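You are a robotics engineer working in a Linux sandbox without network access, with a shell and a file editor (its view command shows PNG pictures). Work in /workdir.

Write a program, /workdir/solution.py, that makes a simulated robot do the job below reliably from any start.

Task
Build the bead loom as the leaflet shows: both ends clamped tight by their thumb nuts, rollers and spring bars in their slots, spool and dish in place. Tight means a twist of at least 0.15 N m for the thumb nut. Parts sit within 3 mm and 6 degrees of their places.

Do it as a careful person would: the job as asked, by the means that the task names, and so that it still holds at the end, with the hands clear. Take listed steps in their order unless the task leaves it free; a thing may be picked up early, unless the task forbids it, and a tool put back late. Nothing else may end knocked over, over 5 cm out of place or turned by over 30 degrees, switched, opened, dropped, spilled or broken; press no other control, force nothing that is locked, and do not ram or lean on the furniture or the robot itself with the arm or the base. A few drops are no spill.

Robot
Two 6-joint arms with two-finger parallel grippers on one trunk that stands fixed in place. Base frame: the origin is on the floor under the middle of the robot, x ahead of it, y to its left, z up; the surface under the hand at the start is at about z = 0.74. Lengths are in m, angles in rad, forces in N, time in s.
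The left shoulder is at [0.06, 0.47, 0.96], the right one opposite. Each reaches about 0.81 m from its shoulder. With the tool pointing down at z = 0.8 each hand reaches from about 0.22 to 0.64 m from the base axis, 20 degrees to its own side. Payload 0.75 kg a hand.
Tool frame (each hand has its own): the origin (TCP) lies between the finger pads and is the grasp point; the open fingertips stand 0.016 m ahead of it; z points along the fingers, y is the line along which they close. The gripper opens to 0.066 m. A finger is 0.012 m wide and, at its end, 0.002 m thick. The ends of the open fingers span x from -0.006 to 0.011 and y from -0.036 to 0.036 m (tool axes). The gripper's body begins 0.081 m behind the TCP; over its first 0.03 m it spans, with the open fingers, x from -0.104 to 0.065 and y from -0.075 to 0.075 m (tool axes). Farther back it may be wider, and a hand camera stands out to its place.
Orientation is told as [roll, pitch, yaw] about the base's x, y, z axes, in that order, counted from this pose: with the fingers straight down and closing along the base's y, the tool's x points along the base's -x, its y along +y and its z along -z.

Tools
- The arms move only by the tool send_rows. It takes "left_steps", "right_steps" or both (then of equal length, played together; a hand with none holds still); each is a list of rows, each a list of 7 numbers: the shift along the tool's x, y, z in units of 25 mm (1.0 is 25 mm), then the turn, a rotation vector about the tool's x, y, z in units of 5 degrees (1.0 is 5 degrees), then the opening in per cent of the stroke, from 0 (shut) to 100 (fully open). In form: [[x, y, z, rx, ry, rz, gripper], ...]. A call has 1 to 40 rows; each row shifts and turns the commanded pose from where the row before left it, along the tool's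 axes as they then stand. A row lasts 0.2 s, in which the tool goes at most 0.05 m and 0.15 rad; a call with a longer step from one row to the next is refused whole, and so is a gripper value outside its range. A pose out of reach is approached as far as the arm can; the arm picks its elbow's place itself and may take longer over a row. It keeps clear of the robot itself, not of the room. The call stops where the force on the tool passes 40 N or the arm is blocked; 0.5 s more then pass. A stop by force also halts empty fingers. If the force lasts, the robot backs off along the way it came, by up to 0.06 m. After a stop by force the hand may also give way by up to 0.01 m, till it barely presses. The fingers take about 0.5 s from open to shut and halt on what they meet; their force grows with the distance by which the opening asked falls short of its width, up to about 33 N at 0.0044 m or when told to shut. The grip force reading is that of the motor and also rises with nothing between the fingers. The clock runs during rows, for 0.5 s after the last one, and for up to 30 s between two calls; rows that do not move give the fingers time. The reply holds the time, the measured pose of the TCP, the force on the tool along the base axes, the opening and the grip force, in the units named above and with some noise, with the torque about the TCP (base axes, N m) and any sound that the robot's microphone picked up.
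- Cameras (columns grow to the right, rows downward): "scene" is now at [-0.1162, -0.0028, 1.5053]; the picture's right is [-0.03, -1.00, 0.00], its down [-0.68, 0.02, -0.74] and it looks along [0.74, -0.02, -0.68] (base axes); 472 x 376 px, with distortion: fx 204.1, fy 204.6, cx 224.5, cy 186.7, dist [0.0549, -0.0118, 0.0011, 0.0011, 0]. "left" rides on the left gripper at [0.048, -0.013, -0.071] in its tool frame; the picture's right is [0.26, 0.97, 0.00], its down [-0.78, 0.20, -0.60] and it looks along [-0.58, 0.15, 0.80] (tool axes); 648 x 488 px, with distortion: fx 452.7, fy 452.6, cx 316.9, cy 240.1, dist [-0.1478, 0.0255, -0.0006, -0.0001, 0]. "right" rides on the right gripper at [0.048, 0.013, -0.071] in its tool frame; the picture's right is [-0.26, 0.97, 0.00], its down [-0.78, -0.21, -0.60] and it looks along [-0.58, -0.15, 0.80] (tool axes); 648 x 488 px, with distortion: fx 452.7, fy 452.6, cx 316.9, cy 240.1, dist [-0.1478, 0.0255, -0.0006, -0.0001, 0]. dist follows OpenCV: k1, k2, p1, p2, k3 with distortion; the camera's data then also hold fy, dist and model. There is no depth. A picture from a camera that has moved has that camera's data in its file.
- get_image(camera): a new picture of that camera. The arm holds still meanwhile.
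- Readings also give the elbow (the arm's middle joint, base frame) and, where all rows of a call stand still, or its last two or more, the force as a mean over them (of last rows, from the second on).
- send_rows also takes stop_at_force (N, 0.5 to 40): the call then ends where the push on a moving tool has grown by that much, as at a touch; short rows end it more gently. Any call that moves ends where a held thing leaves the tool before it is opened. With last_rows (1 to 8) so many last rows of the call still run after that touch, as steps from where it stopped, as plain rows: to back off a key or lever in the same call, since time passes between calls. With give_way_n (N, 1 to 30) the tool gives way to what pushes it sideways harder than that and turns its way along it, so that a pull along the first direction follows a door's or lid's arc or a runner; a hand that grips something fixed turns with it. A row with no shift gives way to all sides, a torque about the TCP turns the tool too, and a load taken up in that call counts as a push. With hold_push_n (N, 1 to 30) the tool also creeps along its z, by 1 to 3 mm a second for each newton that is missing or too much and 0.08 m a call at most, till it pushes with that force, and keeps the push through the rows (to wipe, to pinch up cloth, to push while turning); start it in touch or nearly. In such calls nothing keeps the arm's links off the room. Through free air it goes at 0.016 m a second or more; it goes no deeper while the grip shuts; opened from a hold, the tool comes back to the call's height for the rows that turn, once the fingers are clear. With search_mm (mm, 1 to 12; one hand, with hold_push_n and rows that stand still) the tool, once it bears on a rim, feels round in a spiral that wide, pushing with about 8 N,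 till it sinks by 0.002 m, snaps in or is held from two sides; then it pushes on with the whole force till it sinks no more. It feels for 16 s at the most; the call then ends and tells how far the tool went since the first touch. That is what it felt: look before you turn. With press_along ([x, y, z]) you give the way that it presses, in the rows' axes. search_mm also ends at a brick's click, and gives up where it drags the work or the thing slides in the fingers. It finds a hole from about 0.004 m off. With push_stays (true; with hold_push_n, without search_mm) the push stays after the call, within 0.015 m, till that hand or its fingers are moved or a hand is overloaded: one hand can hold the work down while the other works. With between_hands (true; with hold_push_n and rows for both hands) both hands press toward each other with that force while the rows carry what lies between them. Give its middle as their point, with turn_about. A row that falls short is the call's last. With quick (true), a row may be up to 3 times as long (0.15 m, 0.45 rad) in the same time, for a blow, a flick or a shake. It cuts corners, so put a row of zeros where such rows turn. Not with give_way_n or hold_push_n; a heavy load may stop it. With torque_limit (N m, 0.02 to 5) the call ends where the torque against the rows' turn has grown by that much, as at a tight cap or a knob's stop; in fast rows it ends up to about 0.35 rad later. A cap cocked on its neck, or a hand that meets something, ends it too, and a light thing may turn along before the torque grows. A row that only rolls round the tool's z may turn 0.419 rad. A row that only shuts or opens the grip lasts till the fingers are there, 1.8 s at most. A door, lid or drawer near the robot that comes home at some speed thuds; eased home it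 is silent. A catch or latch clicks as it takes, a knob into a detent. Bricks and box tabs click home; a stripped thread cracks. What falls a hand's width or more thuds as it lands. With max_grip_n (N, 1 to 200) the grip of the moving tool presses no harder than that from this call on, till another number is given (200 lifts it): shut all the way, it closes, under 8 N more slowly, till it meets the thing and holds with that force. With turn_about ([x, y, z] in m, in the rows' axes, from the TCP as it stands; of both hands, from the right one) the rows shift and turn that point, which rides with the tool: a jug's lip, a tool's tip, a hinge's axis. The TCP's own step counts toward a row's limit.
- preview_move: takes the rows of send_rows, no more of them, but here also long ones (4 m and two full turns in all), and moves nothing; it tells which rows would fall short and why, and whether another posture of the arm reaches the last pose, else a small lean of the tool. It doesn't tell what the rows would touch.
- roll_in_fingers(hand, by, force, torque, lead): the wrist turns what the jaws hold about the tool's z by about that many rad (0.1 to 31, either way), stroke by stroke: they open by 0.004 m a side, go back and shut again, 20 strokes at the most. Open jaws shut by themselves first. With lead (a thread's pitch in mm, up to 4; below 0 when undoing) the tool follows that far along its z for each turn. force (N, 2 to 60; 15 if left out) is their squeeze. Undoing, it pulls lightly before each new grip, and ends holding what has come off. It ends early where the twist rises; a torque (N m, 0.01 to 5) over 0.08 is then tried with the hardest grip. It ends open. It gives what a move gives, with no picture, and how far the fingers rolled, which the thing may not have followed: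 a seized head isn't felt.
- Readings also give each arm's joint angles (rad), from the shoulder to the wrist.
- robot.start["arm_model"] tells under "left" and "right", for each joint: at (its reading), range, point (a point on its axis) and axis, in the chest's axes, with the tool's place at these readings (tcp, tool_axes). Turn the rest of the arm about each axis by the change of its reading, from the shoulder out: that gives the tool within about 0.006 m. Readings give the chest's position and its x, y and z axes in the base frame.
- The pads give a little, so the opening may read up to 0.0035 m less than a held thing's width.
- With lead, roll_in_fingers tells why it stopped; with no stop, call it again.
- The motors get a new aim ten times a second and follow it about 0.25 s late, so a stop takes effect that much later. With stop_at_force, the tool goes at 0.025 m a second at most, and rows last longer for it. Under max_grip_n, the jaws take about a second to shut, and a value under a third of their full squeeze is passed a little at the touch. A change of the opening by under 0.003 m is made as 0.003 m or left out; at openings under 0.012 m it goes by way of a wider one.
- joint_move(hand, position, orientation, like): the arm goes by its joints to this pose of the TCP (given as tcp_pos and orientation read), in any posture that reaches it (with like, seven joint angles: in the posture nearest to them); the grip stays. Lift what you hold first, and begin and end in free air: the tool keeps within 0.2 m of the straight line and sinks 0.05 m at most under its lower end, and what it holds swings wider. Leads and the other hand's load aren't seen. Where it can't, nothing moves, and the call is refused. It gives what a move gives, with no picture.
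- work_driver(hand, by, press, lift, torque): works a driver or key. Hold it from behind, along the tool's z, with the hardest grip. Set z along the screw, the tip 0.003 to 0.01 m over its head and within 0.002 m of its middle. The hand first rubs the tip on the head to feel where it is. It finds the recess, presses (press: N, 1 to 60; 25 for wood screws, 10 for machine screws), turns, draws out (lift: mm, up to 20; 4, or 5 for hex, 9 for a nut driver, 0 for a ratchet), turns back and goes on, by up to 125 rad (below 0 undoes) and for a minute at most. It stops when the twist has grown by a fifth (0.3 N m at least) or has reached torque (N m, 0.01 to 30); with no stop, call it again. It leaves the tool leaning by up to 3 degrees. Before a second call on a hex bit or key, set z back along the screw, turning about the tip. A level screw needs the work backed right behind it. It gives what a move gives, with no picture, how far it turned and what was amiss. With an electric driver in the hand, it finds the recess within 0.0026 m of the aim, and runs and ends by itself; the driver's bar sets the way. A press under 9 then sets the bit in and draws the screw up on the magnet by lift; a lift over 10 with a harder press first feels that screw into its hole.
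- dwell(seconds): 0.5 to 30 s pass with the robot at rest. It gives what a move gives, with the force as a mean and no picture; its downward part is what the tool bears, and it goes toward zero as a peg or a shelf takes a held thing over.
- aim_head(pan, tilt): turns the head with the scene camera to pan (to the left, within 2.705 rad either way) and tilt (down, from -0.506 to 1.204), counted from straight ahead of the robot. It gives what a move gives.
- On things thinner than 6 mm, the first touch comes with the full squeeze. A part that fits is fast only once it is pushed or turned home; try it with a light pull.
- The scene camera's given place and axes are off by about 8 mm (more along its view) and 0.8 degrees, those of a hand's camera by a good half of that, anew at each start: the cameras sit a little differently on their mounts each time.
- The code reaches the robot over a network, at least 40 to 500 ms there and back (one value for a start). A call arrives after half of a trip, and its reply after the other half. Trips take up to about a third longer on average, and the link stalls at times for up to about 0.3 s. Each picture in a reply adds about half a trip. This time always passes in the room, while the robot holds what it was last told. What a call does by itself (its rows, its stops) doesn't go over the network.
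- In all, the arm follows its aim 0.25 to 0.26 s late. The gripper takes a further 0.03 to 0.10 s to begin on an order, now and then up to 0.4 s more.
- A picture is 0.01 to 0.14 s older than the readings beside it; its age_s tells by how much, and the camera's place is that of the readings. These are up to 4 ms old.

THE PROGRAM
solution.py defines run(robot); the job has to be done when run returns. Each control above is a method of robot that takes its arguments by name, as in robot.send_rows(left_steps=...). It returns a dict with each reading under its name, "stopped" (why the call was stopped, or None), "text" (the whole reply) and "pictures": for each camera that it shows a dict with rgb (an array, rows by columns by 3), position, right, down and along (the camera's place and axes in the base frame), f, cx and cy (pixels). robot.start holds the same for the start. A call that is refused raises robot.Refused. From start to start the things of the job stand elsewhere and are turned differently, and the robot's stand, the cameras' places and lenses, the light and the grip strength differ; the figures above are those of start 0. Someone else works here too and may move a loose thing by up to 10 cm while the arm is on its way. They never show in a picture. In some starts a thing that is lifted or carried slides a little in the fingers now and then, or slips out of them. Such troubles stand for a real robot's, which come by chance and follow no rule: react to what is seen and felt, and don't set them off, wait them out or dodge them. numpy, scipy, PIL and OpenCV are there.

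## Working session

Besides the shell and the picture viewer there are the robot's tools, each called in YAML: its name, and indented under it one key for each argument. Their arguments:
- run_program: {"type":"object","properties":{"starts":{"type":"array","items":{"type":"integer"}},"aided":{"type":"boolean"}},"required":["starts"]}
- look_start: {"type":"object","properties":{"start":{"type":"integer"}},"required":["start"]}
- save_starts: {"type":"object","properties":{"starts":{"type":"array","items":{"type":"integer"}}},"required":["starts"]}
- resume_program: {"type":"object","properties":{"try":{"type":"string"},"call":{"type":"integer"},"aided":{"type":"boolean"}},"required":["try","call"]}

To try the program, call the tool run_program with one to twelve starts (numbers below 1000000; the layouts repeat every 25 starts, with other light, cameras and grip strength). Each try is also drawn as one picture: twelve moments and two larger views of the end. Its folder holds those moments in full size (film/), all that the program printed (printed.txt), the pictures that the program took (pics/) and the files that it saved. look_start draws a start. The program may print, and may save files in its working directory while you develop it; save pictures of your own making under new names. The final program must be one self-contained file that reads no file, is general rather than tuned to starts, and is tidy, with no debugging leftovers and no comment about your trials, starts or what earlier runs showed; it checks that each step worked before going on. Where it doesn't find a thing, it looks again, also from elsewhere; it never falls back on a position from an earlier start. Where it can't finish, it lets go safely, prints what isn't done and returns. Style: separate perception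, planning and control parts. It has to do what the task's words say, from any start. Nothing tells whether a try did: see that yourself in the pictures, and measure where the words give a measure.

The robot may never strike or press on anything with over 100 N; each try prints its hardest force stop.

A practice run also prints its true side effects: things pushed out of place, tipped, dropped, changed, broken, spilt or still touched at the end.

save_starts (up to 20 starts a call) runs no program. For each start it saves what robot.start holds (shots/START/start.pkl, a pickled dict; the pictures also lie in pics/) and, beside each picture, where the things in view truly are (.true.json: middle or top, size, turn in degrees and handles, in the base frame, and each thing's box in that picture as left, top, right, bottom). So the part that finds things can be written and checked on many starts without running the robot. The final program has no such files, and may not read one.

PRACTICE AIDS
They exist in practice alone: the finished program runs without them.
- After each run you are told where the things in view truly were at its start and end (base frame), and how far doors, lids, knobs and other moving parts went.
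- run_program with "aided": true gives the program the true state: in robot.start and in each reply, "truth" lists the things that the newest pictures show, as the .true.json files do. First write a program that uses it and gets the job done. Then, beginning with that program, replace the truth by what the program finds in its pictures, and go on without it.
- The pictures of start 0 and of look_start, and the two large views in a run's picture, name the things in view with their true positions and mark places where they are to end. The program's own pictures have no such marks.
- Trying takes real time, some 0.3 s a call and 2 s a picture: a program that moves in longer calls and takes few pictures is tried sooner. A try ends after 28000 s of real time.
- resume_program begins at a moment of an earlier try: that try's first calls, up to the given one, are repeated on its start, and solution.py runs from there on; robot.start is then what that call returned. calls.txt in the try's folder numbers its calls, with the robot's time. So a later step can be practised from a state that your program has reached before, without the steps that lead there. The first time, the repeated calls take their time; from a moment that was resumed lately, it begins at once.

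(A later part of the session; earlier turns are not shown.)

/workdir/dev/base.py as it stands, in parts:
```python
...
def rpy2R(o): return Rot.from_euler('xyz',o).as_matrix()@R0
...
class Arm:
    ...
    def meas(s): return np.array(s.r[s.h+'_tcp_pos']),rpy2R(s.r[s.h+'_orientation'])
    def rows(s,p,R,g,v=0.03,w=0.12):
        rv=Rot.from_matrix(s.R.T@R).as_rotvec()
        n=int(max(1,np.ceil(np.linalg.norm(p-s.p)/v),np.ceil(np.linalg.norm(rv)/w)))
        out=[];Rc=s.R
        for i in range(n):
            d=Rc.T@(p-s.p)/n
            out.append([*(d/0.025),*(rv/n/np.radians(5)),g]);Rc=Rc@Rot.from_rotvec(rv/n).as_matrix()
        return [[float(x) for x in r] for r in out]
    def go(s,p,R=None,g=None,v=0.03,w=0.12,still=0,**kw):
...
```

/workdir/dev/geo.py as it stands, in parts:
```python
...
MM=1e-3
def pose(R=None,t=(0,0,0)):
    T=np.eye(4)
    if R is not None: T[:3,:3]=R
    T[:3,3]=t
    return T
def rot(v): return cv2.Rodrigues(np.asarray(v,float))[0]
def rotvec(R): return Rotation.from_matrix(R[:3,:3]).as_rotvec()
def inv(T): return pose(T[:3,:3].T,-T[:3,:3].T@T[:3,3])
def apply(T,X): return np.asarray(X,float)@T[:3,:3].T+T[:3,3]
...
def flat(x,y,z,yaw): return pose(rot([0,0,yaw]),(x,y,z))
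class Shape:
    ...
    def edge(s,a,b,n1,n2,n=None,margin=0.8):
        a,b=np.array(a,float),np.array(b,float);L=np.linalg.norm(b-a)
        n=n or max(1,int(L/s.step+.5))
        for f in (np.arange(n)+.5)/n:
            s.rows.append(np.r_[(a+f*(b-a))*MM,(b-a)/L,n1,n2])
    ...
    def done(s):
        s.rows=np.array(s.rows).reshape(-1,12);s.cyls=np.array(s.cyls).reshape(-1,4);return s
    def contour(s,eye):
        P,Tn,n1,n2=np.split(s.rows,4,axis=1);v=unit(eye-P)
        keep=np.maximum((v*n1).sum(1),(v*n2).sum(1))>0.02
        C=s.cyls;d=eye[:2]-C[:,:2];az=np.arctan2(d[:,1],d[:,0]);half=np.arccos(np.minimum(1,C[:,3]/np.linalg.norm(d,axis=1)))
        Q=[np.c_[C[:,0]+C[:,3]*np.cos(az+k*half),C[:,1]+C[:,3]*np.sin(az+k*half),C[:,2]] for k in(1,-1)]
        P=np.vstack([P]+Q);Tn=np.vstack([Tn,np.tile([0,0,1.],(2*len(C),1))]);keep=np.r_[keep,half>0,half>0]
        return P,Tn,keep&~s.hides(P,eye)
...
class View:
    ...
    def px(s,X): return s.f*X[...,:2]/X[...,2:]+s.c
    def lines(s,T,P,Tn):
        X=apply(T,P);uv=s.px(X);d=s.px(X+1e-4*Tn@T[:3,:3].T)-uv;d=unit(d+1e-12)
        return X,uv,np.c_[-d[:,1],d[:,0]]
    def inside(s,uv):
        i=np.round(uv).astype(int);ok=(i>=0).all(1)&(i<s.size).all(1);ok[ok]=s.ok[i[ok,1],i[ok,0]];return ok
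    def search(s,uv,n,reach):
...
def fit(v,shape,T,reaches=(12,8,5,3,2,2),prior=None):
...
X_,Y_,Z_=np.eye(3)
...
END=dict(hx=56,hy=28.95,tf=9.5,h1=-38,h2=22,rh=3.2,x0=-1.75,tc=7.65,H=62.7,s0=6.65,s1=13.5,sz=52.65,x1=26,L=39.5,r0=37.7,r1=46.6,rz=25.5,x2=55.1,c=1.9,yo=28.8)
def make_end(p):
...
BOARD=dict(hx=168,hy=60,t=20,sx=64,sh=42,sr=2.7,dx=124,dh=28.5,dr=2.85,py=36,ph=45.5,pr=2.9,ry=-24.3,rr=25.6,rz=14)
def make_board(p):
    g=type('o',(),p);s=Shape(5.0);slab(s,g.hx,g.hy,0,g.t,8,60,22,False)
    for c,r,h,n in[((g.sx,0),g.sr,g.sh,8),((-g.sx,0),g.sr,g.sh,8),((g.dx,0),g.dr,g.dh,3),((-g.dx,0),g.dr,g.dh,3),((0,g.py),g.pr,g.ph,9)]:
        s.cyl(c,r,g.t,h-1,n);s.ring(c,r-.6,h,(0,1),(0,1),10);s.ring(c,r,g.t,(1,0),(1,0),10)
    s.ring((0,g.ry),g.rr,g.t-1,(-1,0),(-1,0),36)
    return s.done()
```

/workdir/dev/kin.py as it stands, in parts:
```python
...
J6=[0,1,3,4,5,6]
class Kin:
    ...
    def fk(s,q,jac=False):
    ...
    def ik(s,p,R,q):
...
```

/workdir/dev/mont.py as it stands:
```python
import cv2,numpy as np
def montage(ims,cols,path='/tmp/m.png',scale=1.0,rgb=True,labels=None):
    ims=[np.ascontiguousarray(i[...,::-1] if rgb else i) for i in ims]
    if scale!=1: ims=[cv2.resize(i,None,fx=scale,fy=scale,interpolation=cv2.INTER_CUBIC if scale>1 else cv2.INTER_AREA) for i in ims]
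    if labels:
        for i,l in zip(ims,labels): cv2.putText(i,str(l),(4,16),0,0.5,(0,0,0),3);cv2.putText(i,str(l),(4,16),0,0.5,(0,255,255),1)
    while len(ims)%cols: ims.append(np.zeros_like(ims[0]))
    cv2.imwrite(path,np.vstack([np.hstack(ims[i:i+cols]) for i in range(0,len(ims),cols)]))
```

```bash
cd /workdir; sed -i "s/^BOARD=.*/BOARD=dict(hx=168,hy=60,t=20,sx=64.1,sh=42.2,sr=2.7,dx=124.1,dh=28.9,dr=2.7,py=36,ph=46.2,pr=2.8,ry=-26.05,rr=25.3,rz=14)/" dev/geo.py; cat > dev/an3.py <<'EOF'
import sys;sys.path.insert(0,'dev')
from mont import *;import pickle,time
from geo import *;from kin import *;from base import rpy2R;from plot import *
from scipy.optimize import least_squares
np.set_printoptions(precision=2,suppress=True,linewidth=170)
def D(c): return pose(rot(c[3:]),c[:3])
log=pickle.load(open('runs/005_start3/log.pkl','rb'));k=Kin(pickle.load(open('shots/3/start.pkl','rb'))['arm_model']['left'])
F=lambda q:pose(*k.fk(q)[::-1])
Te=pickle.load(open('/tmp/Tend.pkl','rb'));Tb=pickle.load(open('/tmp/Tb.pkl','rb'))
L=[]
for i,T in list(enumerate(Te))+[(12+i,T@pose(t=(0,0,-.0022))) for i,T in enumerate(Tb)]:
    l=log[i];v=View(l['pic']);l['T'],q=fit(v,make_end(END) if i<9 else make_board(BOARD),T,(5,3,2,2));r=l['read']
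    l['qr']=k.ik(np.array(r['left_tcp_pos']),rpy2R(r['left_orientation']),np.array(r['left_joint angles'])[J6])[0]
    l['W']=flat(.406,.262,.74,np.radians(76)) if i<9 else flat(.467,.02,.74,np.radians(28));l['cam']=v.read;L.append(l)
M0=inv(F(L[0]['qr']))@L[0]['cam']
def res(x):
    o=[]
    for l in L:
        E=inv(F(l['qr']+x[:6])@M0@D(x[6:12]))@pose(t=x[12:15])@l['W'];c=inv(l['T'])@np.array([0,0,.2,1])
        o.append(np.r_[((E-l['T'])@c)[:3]*1e3,3*np.degrees(rotvec(E@inv(l['T'])))])
    return np.r_[np.ravel(o),x[6:9]/.004,x[9:12]/.007,x[12:15]/.01,x[:6]/.05]
r=least_squares(res,np.zeros(15),loss='cauchy');x=r.x
print('off deg',np.degrees(x[:6]),'mount',x[6:9]*1e3,np.degrees(x[9:12]),'base',x[12:15]*1e3)
for l,e in zip(L,r.fun[:6*len(L)].reshape(-1,6)):
    Tt=pose(t=x[12:15])@l['W']@inv(l['T'])@inv(M0@D(x[6:12]));qt=k.ik(Tt[:3,3],Tt[:3,:3],l['qr'])[0]
    print(l['qr'],'tilt %.2f'%(np.pi-l['qr'][[1,2,4]].sum()),np.degrees(qt-l['qr']),e/[1,1,1,3,3,3])
EOF
python3 dev/an3.py
```

```text
off deg [ 0.58  0.1   0.33 -1.9   0.79  2.38] mount [ 0.58 -0.81 -7.8 ] [-0.14  0.08  0.02] base [-5.11  1.05 -1.18]
[0.57 0.61 1.46 0.02 1.57 0.02] tilt -0.50 [ 0.7   0.23  0.09 -1.94  1.    2.42] [-0.6   0.19 -0.26  0.06  0.07  0.12]
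[0.58 0.23 2.07 0.   0.85 0.03] tilt -0.01 [ 0.61  0.18  0.19 -1.85  0.98  2.31] [-0.45 -0.16 -0.04  0.13 -0.04  0.06]
[0.68 0.3  1.93 0.01 0.9  1.03] tilt 0.00 [ 0.65  0.23  0.16 -2.03  0.97  2.43] [-0.18 -0.03  0.07 -0.07  0.07  0.18]
[0.55 0.38 1.78 0.25 0.99 1.46] tilt -0.01 [ 0.64  0.07  0.35 -1.95  0.74  2.33] [-0.18 -0.18 -0.2  -0.04 -0.12  0.08]
[ 1.02  0.04  2.4  -0.65  0.57  1.52] tilt 0.13 [ 0.4  -0.03  0.46 -1.75  0.69  1.91] [ 0.61  0.07  0.18  0.09 -0.11  0.13]
[ 0.36 -0.14  2.62  0.55  0.35 -0.98] tilt 0.31 [ 0.31  0.12  0.12 -1.96  1.24  2.04] [ 0.13  0.28 -0.12  0.15 -0.22  0.07]
[ 0.44  0.24  2.04  0.01  0.86 -1.  ] tilt 0.00 [ 0.59  0.17  0.12 -1.94  1.05  2.17] [-0.05  0.25 -0.14  0.11 -0.19  0.15]
[ 0.46  0.31  1.9  -0.11  0.92 -1.6 ] tilt 0.01 [ 0.63  0.    0.42 -1.99  0.66  2.29] [ 0.1   0.28 -0.17  0.03  0.01  0.25]
[ 0.57  0.29  1.96 -0.34  0.74 -2.03] tilt 0.16 [ 0.56  0.01  0.49 -1.93  0.61  2.26] [-0.23  0.07  0.01  0.02  0.01  0.17]
[ 0.92  0.4   1.39 -0.01  1.35  0.09] tilt 0.00 [ 0.65 -0.21  1.03 -1.89  0.15  2.82] [-0.01 -1.13  0.15 -0.22  0.13 -0.36]
[ 0.87  0.77  1.09 -0.    1.28  0.04] tilt -0.00 [ 0.46 -0.14  0.86 -1.66  0.24  2.4 ] [ 0.06 -0.13  0.22 -0.16 -0.13 -0.34]
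[ 0.89  0.42  1.77 -0.03  0.67  0.08] tilt 0.28 [ 0.67  0.16  0.29 -2.2   0.78  3.04] [ 0.4  -0.01  0.29 -0.05  0.32 -0.17]
[ 0.99  0.7   1.22 -0.01  1.22  0.04] tilt 0.00 [ 0.65 -0.03  0.73 -1.96  0.25  2.84] [-0.17 -0.04  0.52 -0.28  0.18 -0.31]
[0.74 0.88 0.88 0.   1.38 0.03] tilt -0.00 [ 0.52 -0.16  0.7  -1.78  0.62  2.51] [ 0.39  0.01 -0.8  -0.01  0.02 -0.25]
[ 1.03  0.75  0.92 -0.    1.5   0.89] tilt -0.03 [ 0.58 -0.02  0.55 -1.89  0.58  2.7 ] [ 0.25 -0.1  -0.01 -0.02  0.11 -0.31]
```

```bash
cd /workdir; python3 - <<'EOF'
import sys;sys.path.insert(0,'dev')
from mont import *;import pickle,json
np.set_printoptions(precision=2,suppress=True,linewidth=170)
ims=[]
for s in range(25):
    for c in('left','right'):
        im=cv2.imread(f'shots/{s}/pics/000_{c}.png')[...,::-1];ims.append(im)
montage(ims[:48],8,scale=0.38)
for i,im in enumerate(ims[::2]):
    f=cv2.GaussianBlur(im,(0,0),1.5).astype(float);L=np.log(f+4);a=L[...,0]-L[...,2];b=L[...,1]-(L[...,0]+L[...,2])/2
    m=f.max(2)>70;H,xe,ye=np.histogram2d(a[m],b[m],bins=[np.arange(-1.2,1,.04),np.arange(-.4,.4,.02)]);j=np.unravel_index(H.argmax(),H.shape)
    t=m&(abs(a-xe[j[0]]-.02)<.08)&(abs(b-ye[j[1]]-.01)<.04)
    print(i,np.median(f[t],0),'%.2f %.2f frac %.2f'%(np.median(a[t]),np.median(b[t]),t.mean()),'finger',np.median(f[400:470,560:590].reshape(-1,3),0),np.median(f[110:130,40:80].reshape(-1,3),0))
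EOF
```

```text
0 [126. 133. 143.] -0.11 -0.01 frac 0.39 finger [30. 26. 24.] [40. 38. 40.]
1 [136. 159. 185.] -0.30 0.00 frac 0.47 finger [37. 37. 39.] [50. 52. 57.]
2 [123. 141. 153.] -0.21 0.03 frac 0.46 finger [35. 35. 33.] [137. 101.  77.]
3 [127. 146. 161.] -0.22 0.02 frac 0.43 finger [51. 50. 47.] [143. 106.  80.]
4 [166. 186. 202.] -0.19 0.01 frac 0.38 finger [44. 43. 40.] [69. 73. 76.]
5 [131. 160. 181.] -0.31 0.03 frac 0.42 finger [37. 39. 39.] [166. 198. 225.]
6 [143. 162. 169.] -0.17 0.04 frac 0.50 finger [37. 37. 33.] [48.5 51.  49. ]
7 [117. 136. 157.] -0.29 -0.00 frac 0.48 finger [130.  130.5 133. ] [144. 165. 193.]
8 [132. 147. 163.] -0.20 0.00 frac 0.35 finger [99. 96. 93.] [173. 190. 211.]
9 [121. 142. 155.] -0.24 0.03 frac 0.45 finger [40. 41. 40.] [32. 34. 34.]
10 [125. 148. 162.] -0.25 0.03 frac 0.44 finger [26. 26. 25.] [187. 217. 239.]
11 [160. 174. 179.] -0.12 0.03 frac 0.45 finger [94. 98. 90.] [167. 183. 189.]
12 [115. 137. 162.] -0.33 0.00 frac 0.45 finger [32. 32. 34.] [43. 45. 49.]
13 [138. 156. 165.] -0.17 0.03 frac 0.44 finger [34. 33. 31.] [168. 121.  86.]
14 [147. 161. 167.] -0.13 0.03 frac 0.43 finger [35. 33. 30.] [180. 195. 202.]
15 [119. 135. 153.] -0.24 -0.00 frac 0.42 finger [122. 119. 118.] [165. 183. 207.]
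16 [165. 185. 200.] -0.19 0.02 frac 0.44 finger [44. 43. 41.] [176. 196. 212.]
17 [127. 144. 155.] -0.19 0.02 frac 0.40 finger [108. 104.  98.] [33. 34. 34.]
18 [139. 152. 153.] -0.08 0.04 frac 0.46 finger [170. 161. 141.] [173. 122.  82.]
19 [152. 163. 172.] -0.11 0.01 frac 0.49 finger [37. 34. 31.] [192. 134.  98.]
20 [111. 130. 145.] -0.25 0.02 frac 0.46 finger [33. 33. 33.] [40. 41. 42.]
21 [156. 178. 190.] -0.19 0.03 frac 0.47 finger [41. 41. 38.] [172.5 129.   95. ]
22 [133. 146. 149.] -0.12 0.04 frac 0.47 finger [39. 37. 33.] [54. 53. 49.]
23 [117. 128. 133.] -0.11 0.02 frac 0.42 finger [30. 28. 25.] [146. 107.  73.]
24 [116. 137. 155.] -0.28 0.02 frac 0.42 finger [32. 33. 33.] [150. 173. 197.]
```

View /tmp/m.png

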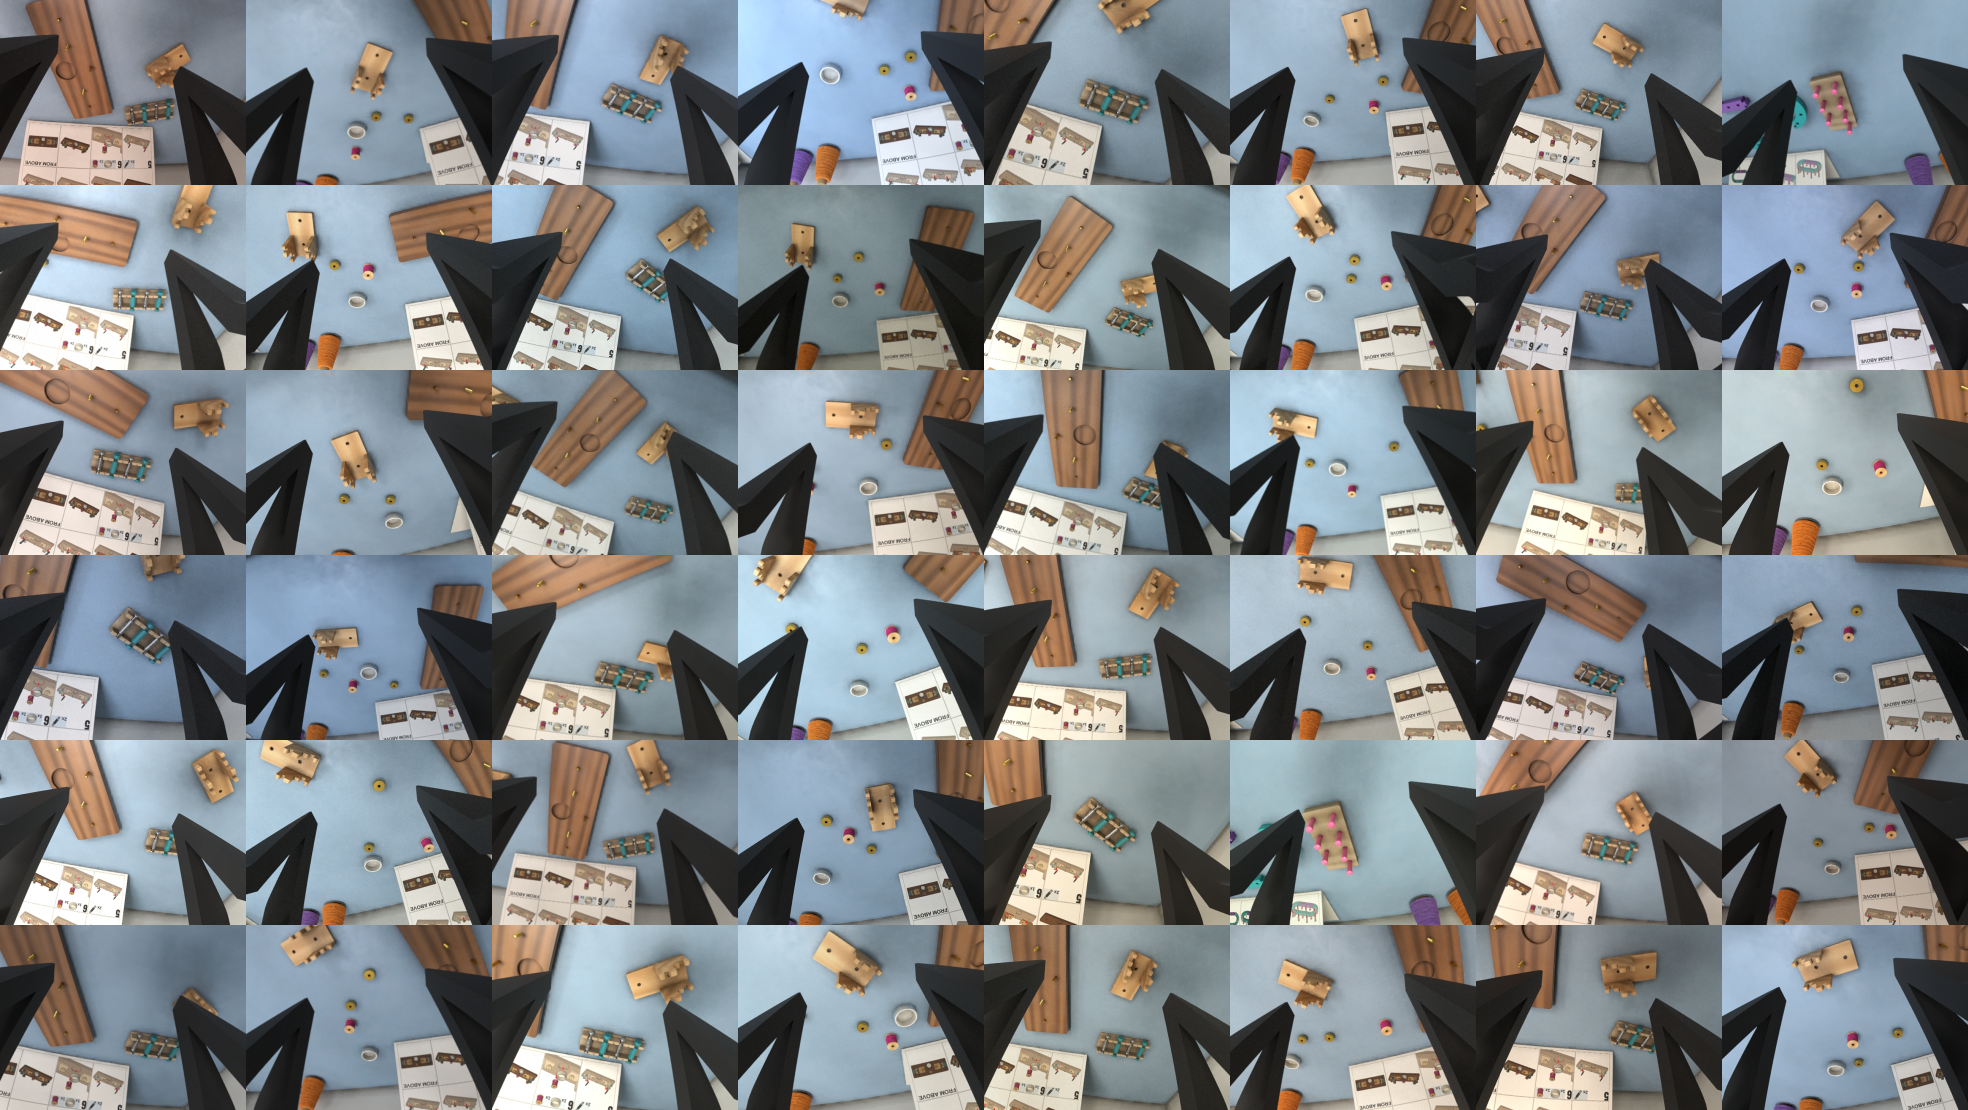

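```bash
cd /workdir && cat > dev/e4.py <<'EOF'
def run(robot):
    A={h:Arm(robot,h) for h in('left','right')}
    K={h:Kin(robot.start['arm_model'][h]) for h in A}
    log=[]
    def snap(h,tag):
        a=A[h];r=robot.get_image(camera=h);log.append(dict(tag=tag,h=h,pic=r['pictures'][h],read={k:v for k,v in a.r.items() if k not in('pictures',)}))
    def look(h,tgt,d,yaw,pitch,tag,zmin=0.81,roll=0):
        a=A[h]
        sh=np.array([0.06,0.47 if h=='left' else -0.47])
        az=np.arctan2(tgt[1]-sh[1],tgt[0]-sh[0])
        R=rpy2R([roll,pitch,az+yaw])
        cam=np.array([0.048,-0.013 if h=='left' else 0.013,-0.071]);al=np.array([-0.58,0.15 if h=='left' else -0.15,0.8])
        p=np.array(tgt)-R@(cam+al*d)
        q0=np.array(a.r[h+'_joint angles'])[J6]
        q,ok=K[h].ik(p,R,q0)
        if not ok or p[2]<zmin: print('skip',tag,p,ok);return
        a.go(p,R,v=0.025,w=0.1,still=2);snap(h,tag)
    for h,s in(('left',1),('right',-1)):
        A[h].go([0.36,s*0.5,0.95],rpy2R([0,0,0]),still=2)
        for g in(100,70,40,15,0):
            A[h].go(A[h].p,g=g,still=5);snap(h,'finger')
        A[h].go(A[h].p,g=100)
    B=[0.418,0.055,0.76]
    for h in A:
        for yaw,pitch,d in[(0,0,0.3),(-.9,0.1,0.27),(.9,0,0.27),(0,-.35,.3),(0,.3,.24),(0.3,-.1,.23)]: look(h,B,d,yaw,pitch,'board',0.85)
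        if h=='left':
            A[h].go([0.3,0.1,0.97],rpy2R([0,0.5,0]),still=2);snap(h,'edge')
            A[h].go([0.3,0.2,0.97],rpy2R([0,0.2,-1.8]),still=2);snap(h,'edge')
            A[h].go([0.45,0.3,0.93],rpy2R([0,0,-0.3]))
            for yaw,pitch,d in[(0,0.15,0.17),(0,0,0.17),(-0.8,0,0.17),(-1.3,0,0.17),(0.4,-0.3,0.22)]: look(h,[0.615,0.326,0.755],d,yaw,pitch,'rack',0.8)
            A[h].go([0.4,0.4,0.97],rpy2R([0,0,0]))
    h='right'
    A[h].go([0.45,-0.25,0.93],rpy2R([0,0,0.3]))
    for t,tag in(([0.506,-0.312,0.747],'nut'),([0.564,-0.336,0.757],'spool'),([0.605,-0.172,0.751],'dish')):
        for yaw,pitch,d in[(-0.3,0.25,0.15),(-0.5,-0.1,0.17),(-0.7,-0.4,0.24)]: look(h,t,d,yaw,pitch,tag,0.80)
    A[h].go([0.4,-0.4,0.97],rpy2R([0,0,0]))
    a=A['left'];R=rpy2R([0,0,-0.42]);n=np.array([np.sin(.42),np.cos(.42),0]);p=np.array([0.418,0.055,0])+0.09*n
    a.go(p+[0,0,0.86],R,g=0);a.go(p+[0,0,0.78],v=.01,still=2)
    a.go(a.p+[0,0,0.768-a.meas()[0][2]],still=2)
    for i in range(9): a.go(a.p-0.01*n,v=.004)
    a.go(a.p+[0,0,.15],g=100)
    robot.aim_head(pan=0,tilt=0.95);robot.get_image(camera='scene')
    for x in(0.3,0.25,0.2,0.17,0.14):
        for yaw in(0,-1.57,-3):
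            print('pv',x,yaw,robot.preview_move(left_steps=a.rows(np.array([x,0.03,0.97]),rpy2R([0,0,yaw]),100,.1,.5)+[[0,0,.18/.025,0,0,0,100]])['text'])
    pickle.dump((robot.start['arm_model'],log),open('log.pkl','wb'))
EOF
cat dev/base.py dev/kin.py dev/e4.py > solution.py
```

```text
(no output)
```

run_program:
  starts: [9]

```text
start 9: the program ran to its end; ended at 135 s after 108 calls; force stops 0; side effects: none; picture: runs/007_start9/film.png
truly, at the start (base frame, m): bead loom board middle [0.418, 0.055, 0.763], turned 156.0 degrees; bead loom end middle [0.383, 0.25, 0.771], turned 160.0 degrees; warp roller middle [0.616, 0.383, 0.756], turned -92.0 degrees; spring bar middle [0.615, 0.345, 0.755], turned -92.0 degrees; bead loom end middle [0.394, -0.168, 0.771], turned 72.0 degrees; warp roller middle [0.614, 0.307, 0.756], turned -92.0 degrees; spring bar middle [0.612, 0.269, 0.755], turned -92.0 degrees; bead dish middle [0.605, -0.172, 0.751], turned -154.0 degrees; warp spool middle [0.564, -0.336, 0.757], turned -101.0 degrees; thumb nut middle [0.484, -0.103, 0.747], turned -101.0 degrees; thumb nut middle [0.506, -0.312, 0.747], turned 149.0 degrees
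truly, at the end (base frame, m): bead loom board middle [0.397, -0.011, 0.763], turned 156.0 degrees; bead loom end middle [0.383, 0.25, 0.771], turned 160.0 degrees; warp roller middle [0.616, 0.383, 0.756], turned -92.0 degrees; spring bar middle [0.615, 0.345, 0.755], turned -92.0 degrees; bead loom end middle [0.394, -0.168, 0.771], turned 72.0 degrees; warp roller middle [0.614, 0.307, 0.756], turned -92.0 degrees; spring bar middle [0.612, 0.269, 0.755], turned -92.0 degrees; bead dish middle [0.605, -0.172, 0.751], turned -154.0 degrees; warp spool middle [0.564, -0.336, 0.757], turned -101.0 degrees; thumb nut middle [0.474, -0.125, 0.747], turned -100.0 degrees; thumb nut middle [0.506, -0.312, 0.747], turned 149.0 degrees; roller rest middle [0.614, 0.325, 0.752], turned -92.0 degrees; bead loom leaflet middle [0.786, 0.014, 0.873], turned -96.0 degrees; loom peg middle [0.469, -0.788, 0.776], turned -90.0 degrees
0.391] f=[-5.2, 11.8, 5.0] m=[-0.1, -0.07, -0.07] w=0.0 gf=24.7 q=[0.78, 0.895, 0.0, 1.138, -0.007, 1.108, 0.391] stop=None []
go left [0.4221 0.0641 0.7633] [ 0.    0.   -0.42] -> t=129.3 p=[0.4423, 0.0822, 0.768] o=[0.007, -0.004, -0.391] f=[-4.8, 14.8, 6.5] m=[0.02, -0.06, -0.08] w=0.0 gf=24.4 q=[0.796, 0.911, 0.0, 1.103, -0.009, 1.127, 0.408] stop=None []
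go left [0.418  0.055  0.7633] [ 0.    0.   -0.42] -> t=130.5 p=[0.439, 0.0735, 0.7683] o=[0.009, -0.006, -0.391] f=[-4.1, 13.6, 7.9] m=[0.13, -0.06, -0.09] w=0.0 gf=24.6 q=[0.812, 0.927, 0.0, 1.073, -0.01, 1.143, 0.424] stop=None []
go left [0.418  0.055  0.9133] [ 0.    0.   -0.42] -> t=132.3 p=[0.4174, 0.0548, 0.898] o=[0.011, 0.024, -0.426] f=[1.3, -1.4, -3.3] m=[-0.1, -0.1, 0.03] w=0.0659 gf=0.0 q=[0.859, 0.789, 0.0, 0.887, 0.002, 1.494, 0.433] stop=None []
pv 0.3 0 every row is in reach
pv 0.3 -1.57 every row is in reach
pv 0.3 -3 every row is in reach
pv 0.25 0 every row is in reach
pv 0.25 -1.57 every row is in reach
pv 0.25 -3 every row is in reach
pv 0.2 0 every row is in reach
pv 0.2 -1.57 left hand would fall short: row 4 (row 4: the arm would meet the robot's body; short by 0.056 m and 0.0 rad; no clear posture reaches the last pose from here)
pv 0.2 -3 left hand would fall short: row 7 (row 7: the arm would meet the robot's body; short by 0.01 m and 0.0 rad; no clear posture reaches the last pose from here; it does with the tool turned by [0.262, 0.035, 0.0] rad about the base axes)
pv 0.17 0 left hand would fall short: row 4 (row 4: the arm would meet the robot's body; short by 0.058 m and 0.0 rad; no clear posture reaches the last pose from here)
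pv 0.17 -1.57 left hand would fall short: row 4 (row 4: the arm would meet the robot's body; short by 0.056 m and 0.0 rad; no clear posture reaches the last pose from here)
pv 0.17 -3 left hand would fall short: row 7 (row 7: the arm would meet the robot's body; short by 0.055 m and 0.0 rad; no clear posture reaches the last pose from here)
pv 0.14 0 left hand would fall short: row 4 (row 4: the arm would meet the robot's body; short by 0.058 m and 0.0 rad; no clear posture reaches the last pose from here)
pv 0.14 -1.57 left hand would fall short: row 4 (row 4: the arm would meet the robot's body; short by 0.056 m and 0.0 rad; no clear posture reaches the last pose from here)
pv 0.14 -3 left hand would fall short: row 7 (row 7: the arm would meet the robot's body; short by 0.056 m and 0.0 rad; no clear posture reaches the last pose from here)
```

```bash
cd /workdir; grep skip runs/007*/printed.txt; grep '^go' runs/007*/printed.txt | tail -13 | cut -c1-200; python3 - <<'EOF'
import sys;sys.path.insert(0,'dev')
from mont import *;import pickle,glob
m,log=pickle.load(open('runs/007_start9/log.pkl','rb'))
print([(i,l['tag'],l['read'][l['h']+'_gripper_width']) for i,l in enumerate(log)])
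sc=cv2.resize(cv2.imread(sorted(glob.glob('runs/007_start9/pics/*scene.png'))[-1])[...,::-1],(648,488))
g=lambda im:np.uint8(255*(im/255)**.55)
montage([g(log[i]['pic']['rgb']) for i in(0,2,4,5,7,9)]+[l['pic']['rgb'] for l in log if l['tag']=='edge']+[sc],3)
EOF
```

```text
skip board [0.32267598 0.07566635 0.91511751] False
skip board [0.37005712 0.02551732 0.90254716] False
skip dish [ 0.57795786 -0.1677983   0.80812546] False
go left [0.4547 0.1372 0.86  ] [ 0.    0.   -0.42] -> t=115.8 p=[0.4545, 0.1378, 0.8605] o=[-0.012, -0.002, -0.414] f=[-6.6, 7.1, 0.2] m=[-0.11, -0.09, 0.0] w=0.0 gf=25.1 q=[0.695, 0.665, 0.0, 1.243, 
go left [0.4547 0.1372 0.78  ] [ 0.    0.   -0.42] -> t=118.4 p=[0.4574, 0.1336, 0.7847] o=[-0.011, -0.005, -0.417] f=[0.6, -0.8, 3.1] m=[0.1, 0.17, 0.06] w=0.0 gf=25.4 q=[0.7, 0.794, 0.0, 1.276, 0.01
go left [0.4547 0.1372 0.7633] [ 0.    0.   -0.42] -> t=119.6 p=[0.4574, 0.1336, 0.7672] o=[-0.009, -0.003, -0.417] f=[-0.2, 1.3, 4.0] m=[0.12, 0.15, -0.01] w=0.0 gf=25.0 q=[0.7, 0.827, 0.0, 1.276, 0.
go left [0.4506 0.128  0.7633] [ 0.    0.   -0.42] -> t=120.8 p=[0.451, 0.1264, 0.765] o=[-0.009, 0.0, -0.421] f=[-6.7, 6.3, 1.7] m=[-0.17, -0.1, 0.05] w=0.0 gf=24.3 q=[0.717, 0.834, 0.0, 1.272, 0.01,
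go left [0.4465 0.1189 0.7633] [ 0.    0.   -0.42] -> t=122.1 p=[0.4479, 0.1183, 0.7658] o=[-0.009, 0.0, -0.421] f=[-7.4, 6.7, 2.0] m=[-0.17, -0.1, 0.02] w=0.0 gf=24.2 q=[0.733, 0.841, 0.0, 1.253, 0.0
go left [0.4425 0.1098 0.7633] [ 0.    0.   -0.42] -> t=123.3 p=[0.4452, 0.1121, 0.7658] o=[-0.005, 0.003, -0.419] f=[-7.6, 8.3, 3.2] m=[-0.17, -0.09, 0.0] w=0.0 gf=24.8 q=[0.745, 0.852, 0.0, 1.234, 0
go left [0.4384 0.1007 0.7633] [ 0.    0.   -0.42] -> t=124.5 p=[0.4465, 0.1104, 0.7662] o=[0.0, 0.006, -0.409] f=[-8.2, 11.3, 3.8] m=[-0.18, -0.08, -0.03] w=0.0 gf=24.5 q=[0.749, 0.86, 0.0, 1.215, 0.
go left [0.4343 0.0915 0.7633] [ 0.    0.   -0.42] -> t=125.7 p=[0.4472, 0.1056, 0.7665] o=[0.004, 0.004, -0.402] f=[-8.0, 14.3, 6.9] m=[-0.18, -0.04, -0.03] w=0.0 gf=24.6 q=[0.756, 0.873, 0.0, 1.189,
go left [0.4302 0.0824 0.7633] [ 0.    0.   -0.42] -> t=126.9 p=[0.4466, 0.0975, 0.7669] o=[0.005, -0.002, -0.396] f=[-5.4, 11.2, 3.5] m=[-0.21, -0.01, -0.03] w=0.0 gf=24.8 q=[0.768, 0.885, 0.0, 1.159
go left [0.4262 0.0733 0.7633] [ 0.    0.   -0.42] -> t=128.1 p=[0.4446, 0.091, 0.7673] o=[0.007, -0.004, -0.391] f=[-5.2, 11.8, 5.0] m=[-0.1, -0.07, -0.07] w=0.0 gf=24.7 q=[0.78, 0.895, 0.0, 1.138, -
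go left [0.4221 0.0641 0.7633] [ 0.    0.   -0.42] -> t=129.3 p=[0.4423, 0.0822, 0.768] o=[0.007, -0.004, -0.391] f=[-4.8, 14.8, 6.5] m=[0.02, -0.06, -0.08] w=0.0 gf=24.4 q=[0.796, 0.911, 0.0, 1.103, 
go left [0.418  0.055  0.7633] [ 0.    0.   -0.42] -> t=130.5 p=[0.439, 0.0735, 0.7683] o=[0.009, -0.006, -0.391] f=[-4.1, 13.6, 7.9] m=[0.13, -0.06, -0.09] w=0.0 gf=24.6 q=[0.812, 0.927, 0.0, 1.073, 
go left [0.418  0.055  0.9133] [ 0.    0.   -0.42] -> t=132.3 p=[0.4174, 0.0548, 0.898] o=[0.011, 0.024, -0.426] f=[1.3, -1.4, -3.3] m=[-0.1, -0.1, 0.03] w=0.0659 gf=0.0 q=[0.859, 0.789, 0.0, 0.887, 0
[(0, 'finger', 0.0659), (1, 'finger', 0.0461), (2, 'finger', 0.026), (3, 'finger', 0.0099), (4, 'finger', 0.0), (5, 'finger', 0.0659), (6, 'finger', 0.0461), (7, 'finger', 0.026), (8, 'finger', 0.0099), (9, 'finger', 0.0), (10, 'board', 0.0659), (11, 'board', 0.0659), (12, 'board', 0.0659), (13, 'board', 0.0659), (14, 'board', 0.0659), (15, 'board', 0.0659), (16, 'edge', 0.0659), (17, 'edge', 0.0659), (18, 'rack', 0.0659), (19, 'rack', 0.0659), (20, 'rack', 0.0659), (21, 'rack', 0.0659), (22, 'rack', 0.0659), (23, 'board', 0.0659), (24, 'board', 0.0659), (25, 'board', 0.0659), (26, 'board', 0.0659), (27, 'nut', 0.0659), (28, 'nut', 0.0659), (29, 'nut', 0.0659), (30, 'spool', 0.0659), (31, 'spool', 0.0659), (32, 'spool', 0.0659), (33, 'dish', 0.0659), (34, 'dish', 0.0659)]
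```

View /tmp/m.png

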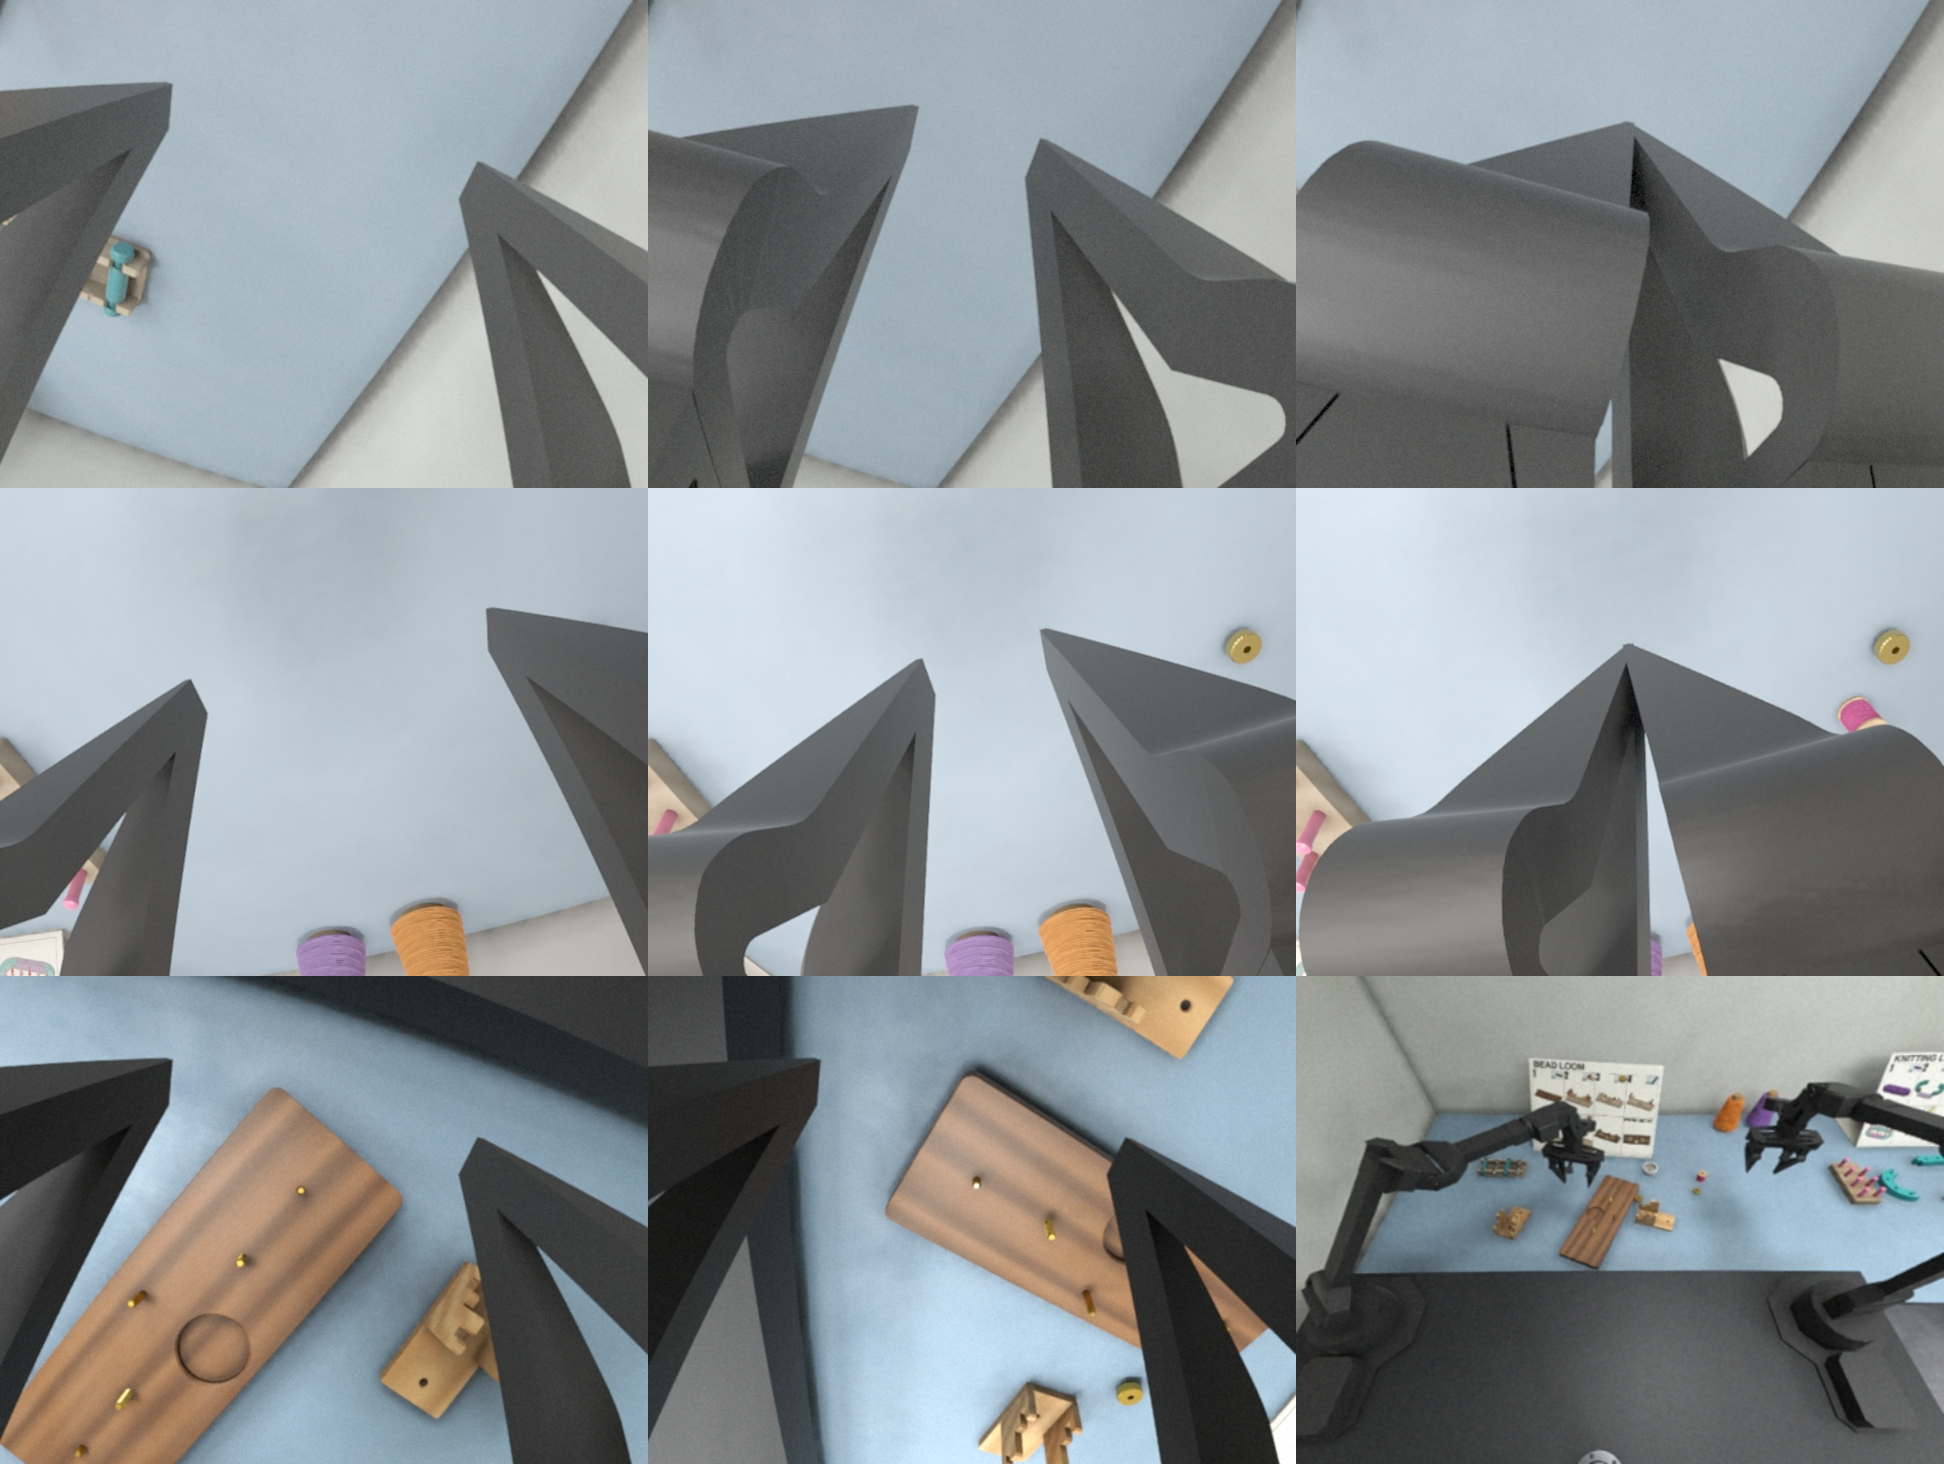

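```bash
cd /workdir; cat > dev/an4.py <<'EOF'
import sys;sys.path.insert(0,'dev')
from mont import *;import pickle,time
from geo import *;from kin import *;from base import rpy2R
from scipy.optimize import least_squares
np.set_printoptions(precision=2,suppress=True,linewidth=170)
m,log=pickle.load(open('runs/007_start9/log.pkl','rb'))
def D(c): return pose(rot(c[3:]),c[:3])
def mount0(v,r,h): return inv(pose(rpy2R(r[h+'_orientation']),r[h+'_tcp_pos']))@v.read
FIN=dict(xa=6.,xb=-6.,zt=16.,t=1.5,kf=.3,kb=0.,ko=.3,ki=0.,y0=0.)
def make_f(p,w):
    g=type('o',(),p);s=Shape(1.5)
    for k in(1,-1):
        y=w/2+g.y0;P=lambda x,yy,d:(x,k*(y+yy),g.zt-d)
        s.edge(P(g.xa,0,0),P(g.xb,0,0),-k*Y_,-k*Y_,8)
        s.edge(P(g.xb,0,0),P(g.xb+g.kb*40,g.ki*40,40),-k*Y_,-k*Y_,20)
        s.edge(P(g.xa,g.t,0),P(g.xa+g.kf*25,g.t+g.ko*25,25),X_,X_,16)
    return s.done()
# rough start from hand-picked points
obs=[(0,-1,(172,85),(168,129),(0,92),(0,430)),(0,1,(478,162),(459,201),(647,252),(513,487)),(2,-1,(270,106),(263,145),(40,137),(138,487)),(2,1,(393,139),(377,177),(630,278),(406,487))]
p=log[0]['pic'];K=np.array([[p['f'],0,p['cx']],[0,p['fy'],p['cy']],[0,0,1]])
und=lambda uv:np.r_[cv2.undistortPoints(np.array([[uv]],float),K,p['dist'])[0,0],1]
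M0=mount0(View(p),log[0]['read'],'left')
def res(x):
    M=M0@D(x[:6]*1e-3);g=dict(zip(FIN,x[6:]));o=[x[:3]/4,x[3:6]/7,[(g['zt']-16)*10,(g['xa']+g['xb'])*10,g['y0']*3,g['ki']*100,(g['t']-1.5)*3]];Mi=inv(M)
    for i,k,a,b,c,d in obs:
        y=log[i]['read']['left_gripper_width']*500+g['y0'];pr=lambda X:(lambda Y:Y/Y[2])(apply(Mi,np.array(X)*MM))
        A=pr((g['xa'],k*y,g['zt']));B=pr((g['xb'],k*y,g['zt']));o+=[(A-und(a))[:2]*452,(B-und(b))[:2]*452]
        for P0,P1,u in((pr((g['xa'],k*(y+g['t']),g['zt'])),pr((g['xa']+g['kf']*20,k*(y+g['t']+g['ko']*20),g['zt']-20)),c),(B,pr((g['xb']+g['kb']*20,k*(y+g['ki']*20),g['zt']-20)),d)):
            l=np.cross(P0,P1);o.append([l@und(u)/np.linalg.norm(l[:2])*452])
    return np.concatenate(o)
r=least_squares(res,np.r_[np.zeros(6),list(FIN.values())]);print(r.x,np.abs(r.fun).max())
par=dict(zip(FIN,r.x[6:]))
V=[View(l['pic']) for l in log[:10]]
for v in V: v.ok=np.zeros_like(v.ok);v.ok[30:-30,40:-40]=True
Ms={'left':M0@D(r.x[:6]*1e-3)};Mn={'left':M0,'right':mount0(V[5],log[5]['read'],'right')}
rng=np.random.default_rng(0)
T,q=max((fit(V[5],make_f(par,65.9),inv(Mn['right']@D(np.r_[rng.normal(0,.004,3),0,0,0])),(24,16,12,8,5,3,2)) for _ in range(20)),key=lambda a:a[1]);Ms['right']=inv(T);print(q)
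use=[0,1,2,5,6,7];free=['xa','xb','t','kf','kb','ko','ki','y0']
for it in range(3):
    data=[]
    for i in use:
        h=log[i]['h'];w=log[i]['read'][h+'_gripper_width']*1e3;T=inv(Ms[h]);v=V[i];eye=Ms[h][:3,3];sh=make_f(par,w)
        P,Tn,keep=sh.contour(eye);X,uv,n=v.lines(T,P,Tn);keep&=v.inside(uv)
        dP=np.array([(make_f({**par,k:par[k]+.01},w).contour(eye)[0]-P)[keep]/.01 for k in free]);P,uv,n=P[keep],uv[keep],n[keep]
        off,st=v.search(uv,n,[8,4,3][it]);data.append((h,v,P,dP,uv+off[:,None]*n,n))
    def MM_(x,h): return Ms[h]@D(x[8+6*(h=='right'):][:6]*1e-3)
    def res(x):
        o=[((tg-v.px(apply(inv(MM_(x,h)),P+np.tensordot(x[:8],dP,1))))*n).sum(1) for h,v,P,dP,tg,n in data]
        return np.r_[np.concatenate(o),(x[0]+x[1])*10,x[:8]*.1,np.concatenate([rotvec(inv(Mn[h])@MM_(x,h))/.007 for h in Ms])]
    r=least_squares(res,np.zeros(20),loss='cauchy',f_scale=.5)
    for k,d in zip(free,r.x): par[k]+=d
    Ms={h:MM_(r.x,h) for h in Ms};print({k:round(float(x),3) for k,x in par.items()},np.median(np.abs(r.fun)))
for h in Ms: print(h,(Ms[h][:3,3]-Mn[h][:3,3])*1e3,np.degrees(rotvec(Ms[h]@inv(Mn[h]))))
pickle.dump((par,Ms),open('/tmp/fin.pkl','wb'))
# inner face of the +y finger, rectified
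def ortho(i,k):
    h=log[i]['h'];xs=np.arange(-.02,.05,.000125);zs=np.arange(-.07,.02,.000125);X,Z=np.meshgrid(xs,zs)
    uv=V[i].px(apply(inv(Ms[h]),np.dstack([X,np.full(X.shape,k*log[i]['read'][h+'_gripper_width']/2),Z]))).astype(np.float32)
    im=np.uint8(255*(cv2.remap(V[i].rgb,uv[...,0],uv[...,1],cv2.INTER_CUBIC)/255)**.5)
    for k in range(0,720,80):
        im[k,::4]=255;cv2.putText(im,str(k//8-70),(2,k+12),0,.4,(255,255,0))
        if k<560: im[::4,k]=255;cv2.putText(im,str(k//8-20),(k+2,715),0,.4,(255,255,0))
    return im
montage([ortho(3,1),ortho(4,1),ortho(2,1)],3)
# mean mount error over the saved starts
E=[]
for s in range(25):
    d=pickle.load(open(f'shots/{s}/start.pkl','rb'))
    for h in Ms:
        v=View(d['pictures'][h]);v.ok=np.zeros_like(v.ok);v.ok[30:-30,40:-40]=True;Mn_=mount0(v,d,h);sh=make_f(par,66)
        T,q=max((fit(v,sh,inv(Mn_@D(np.r_[rng.normal(0,.005,3),0,0,0])),(24,16,12,8,5,3,2)) for _ in range(12)),key=lambda a:a[1])
        E.append(np.r_[(inv(T)[:3,3]-Mn_[:3,3])*1e3,np.degrees(rotvec(inv(T)@inv(Mn_))),q])
E=np.array(E);g=E[:,6]>.85;print(g.sum(),E[g].mean(0),E[g].std(0),np.abs(E[g]).max(0))
EOF
python3 dev/an4.py
```

```text
[  0.41  10.79   3.16   0.33 -17.57 -11.44   4.83  -4.82  16.     1.37   0.22  -0.29   0.37   0.08   0.33] 8.238848010028317
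0.6818182
{'xa': 4.884, 'xb': -4.881, 'zt': 16.002, 't': 2.134, 'kf': 0.202, 'kb': -0.359, 'ko': 0.421, 'ki': 0.099, 'y0': -0.123} 0.1555353150609466
{'xa': 4.86, 'xb': -4.857, 'zt': 16.002, 't': 2.331, 'kf': 0.201, 'kb': -0.367, 'ko': 0.426, 'ki': 0.102, 'y0': -0.148} 0.15319351086112223
{'xa': 4.86, 'xb': -4.857, 'zt': 16.002, 't': 2.334, 'kf': 0.201, 'kb': -0.367, 'ko': 0.426, 'ki': 0.102, 'y0': -0.147} 0.14338036095688494
left [-11.09   1.38  -2.82] [ 0.09  0.05 -0.09]
right [-0.78 -3.43  0.39] [ 0.6  -0.05  0.25]
44 [-2.71  0.39 -1.15 -0.04  0.06  0.01  1.  ] [4.05 2.55 4.84 0.3  0.22 0.27 0.01] [10.42  7.48 15.2   0.87  0.56  0.65  1.  ]
```

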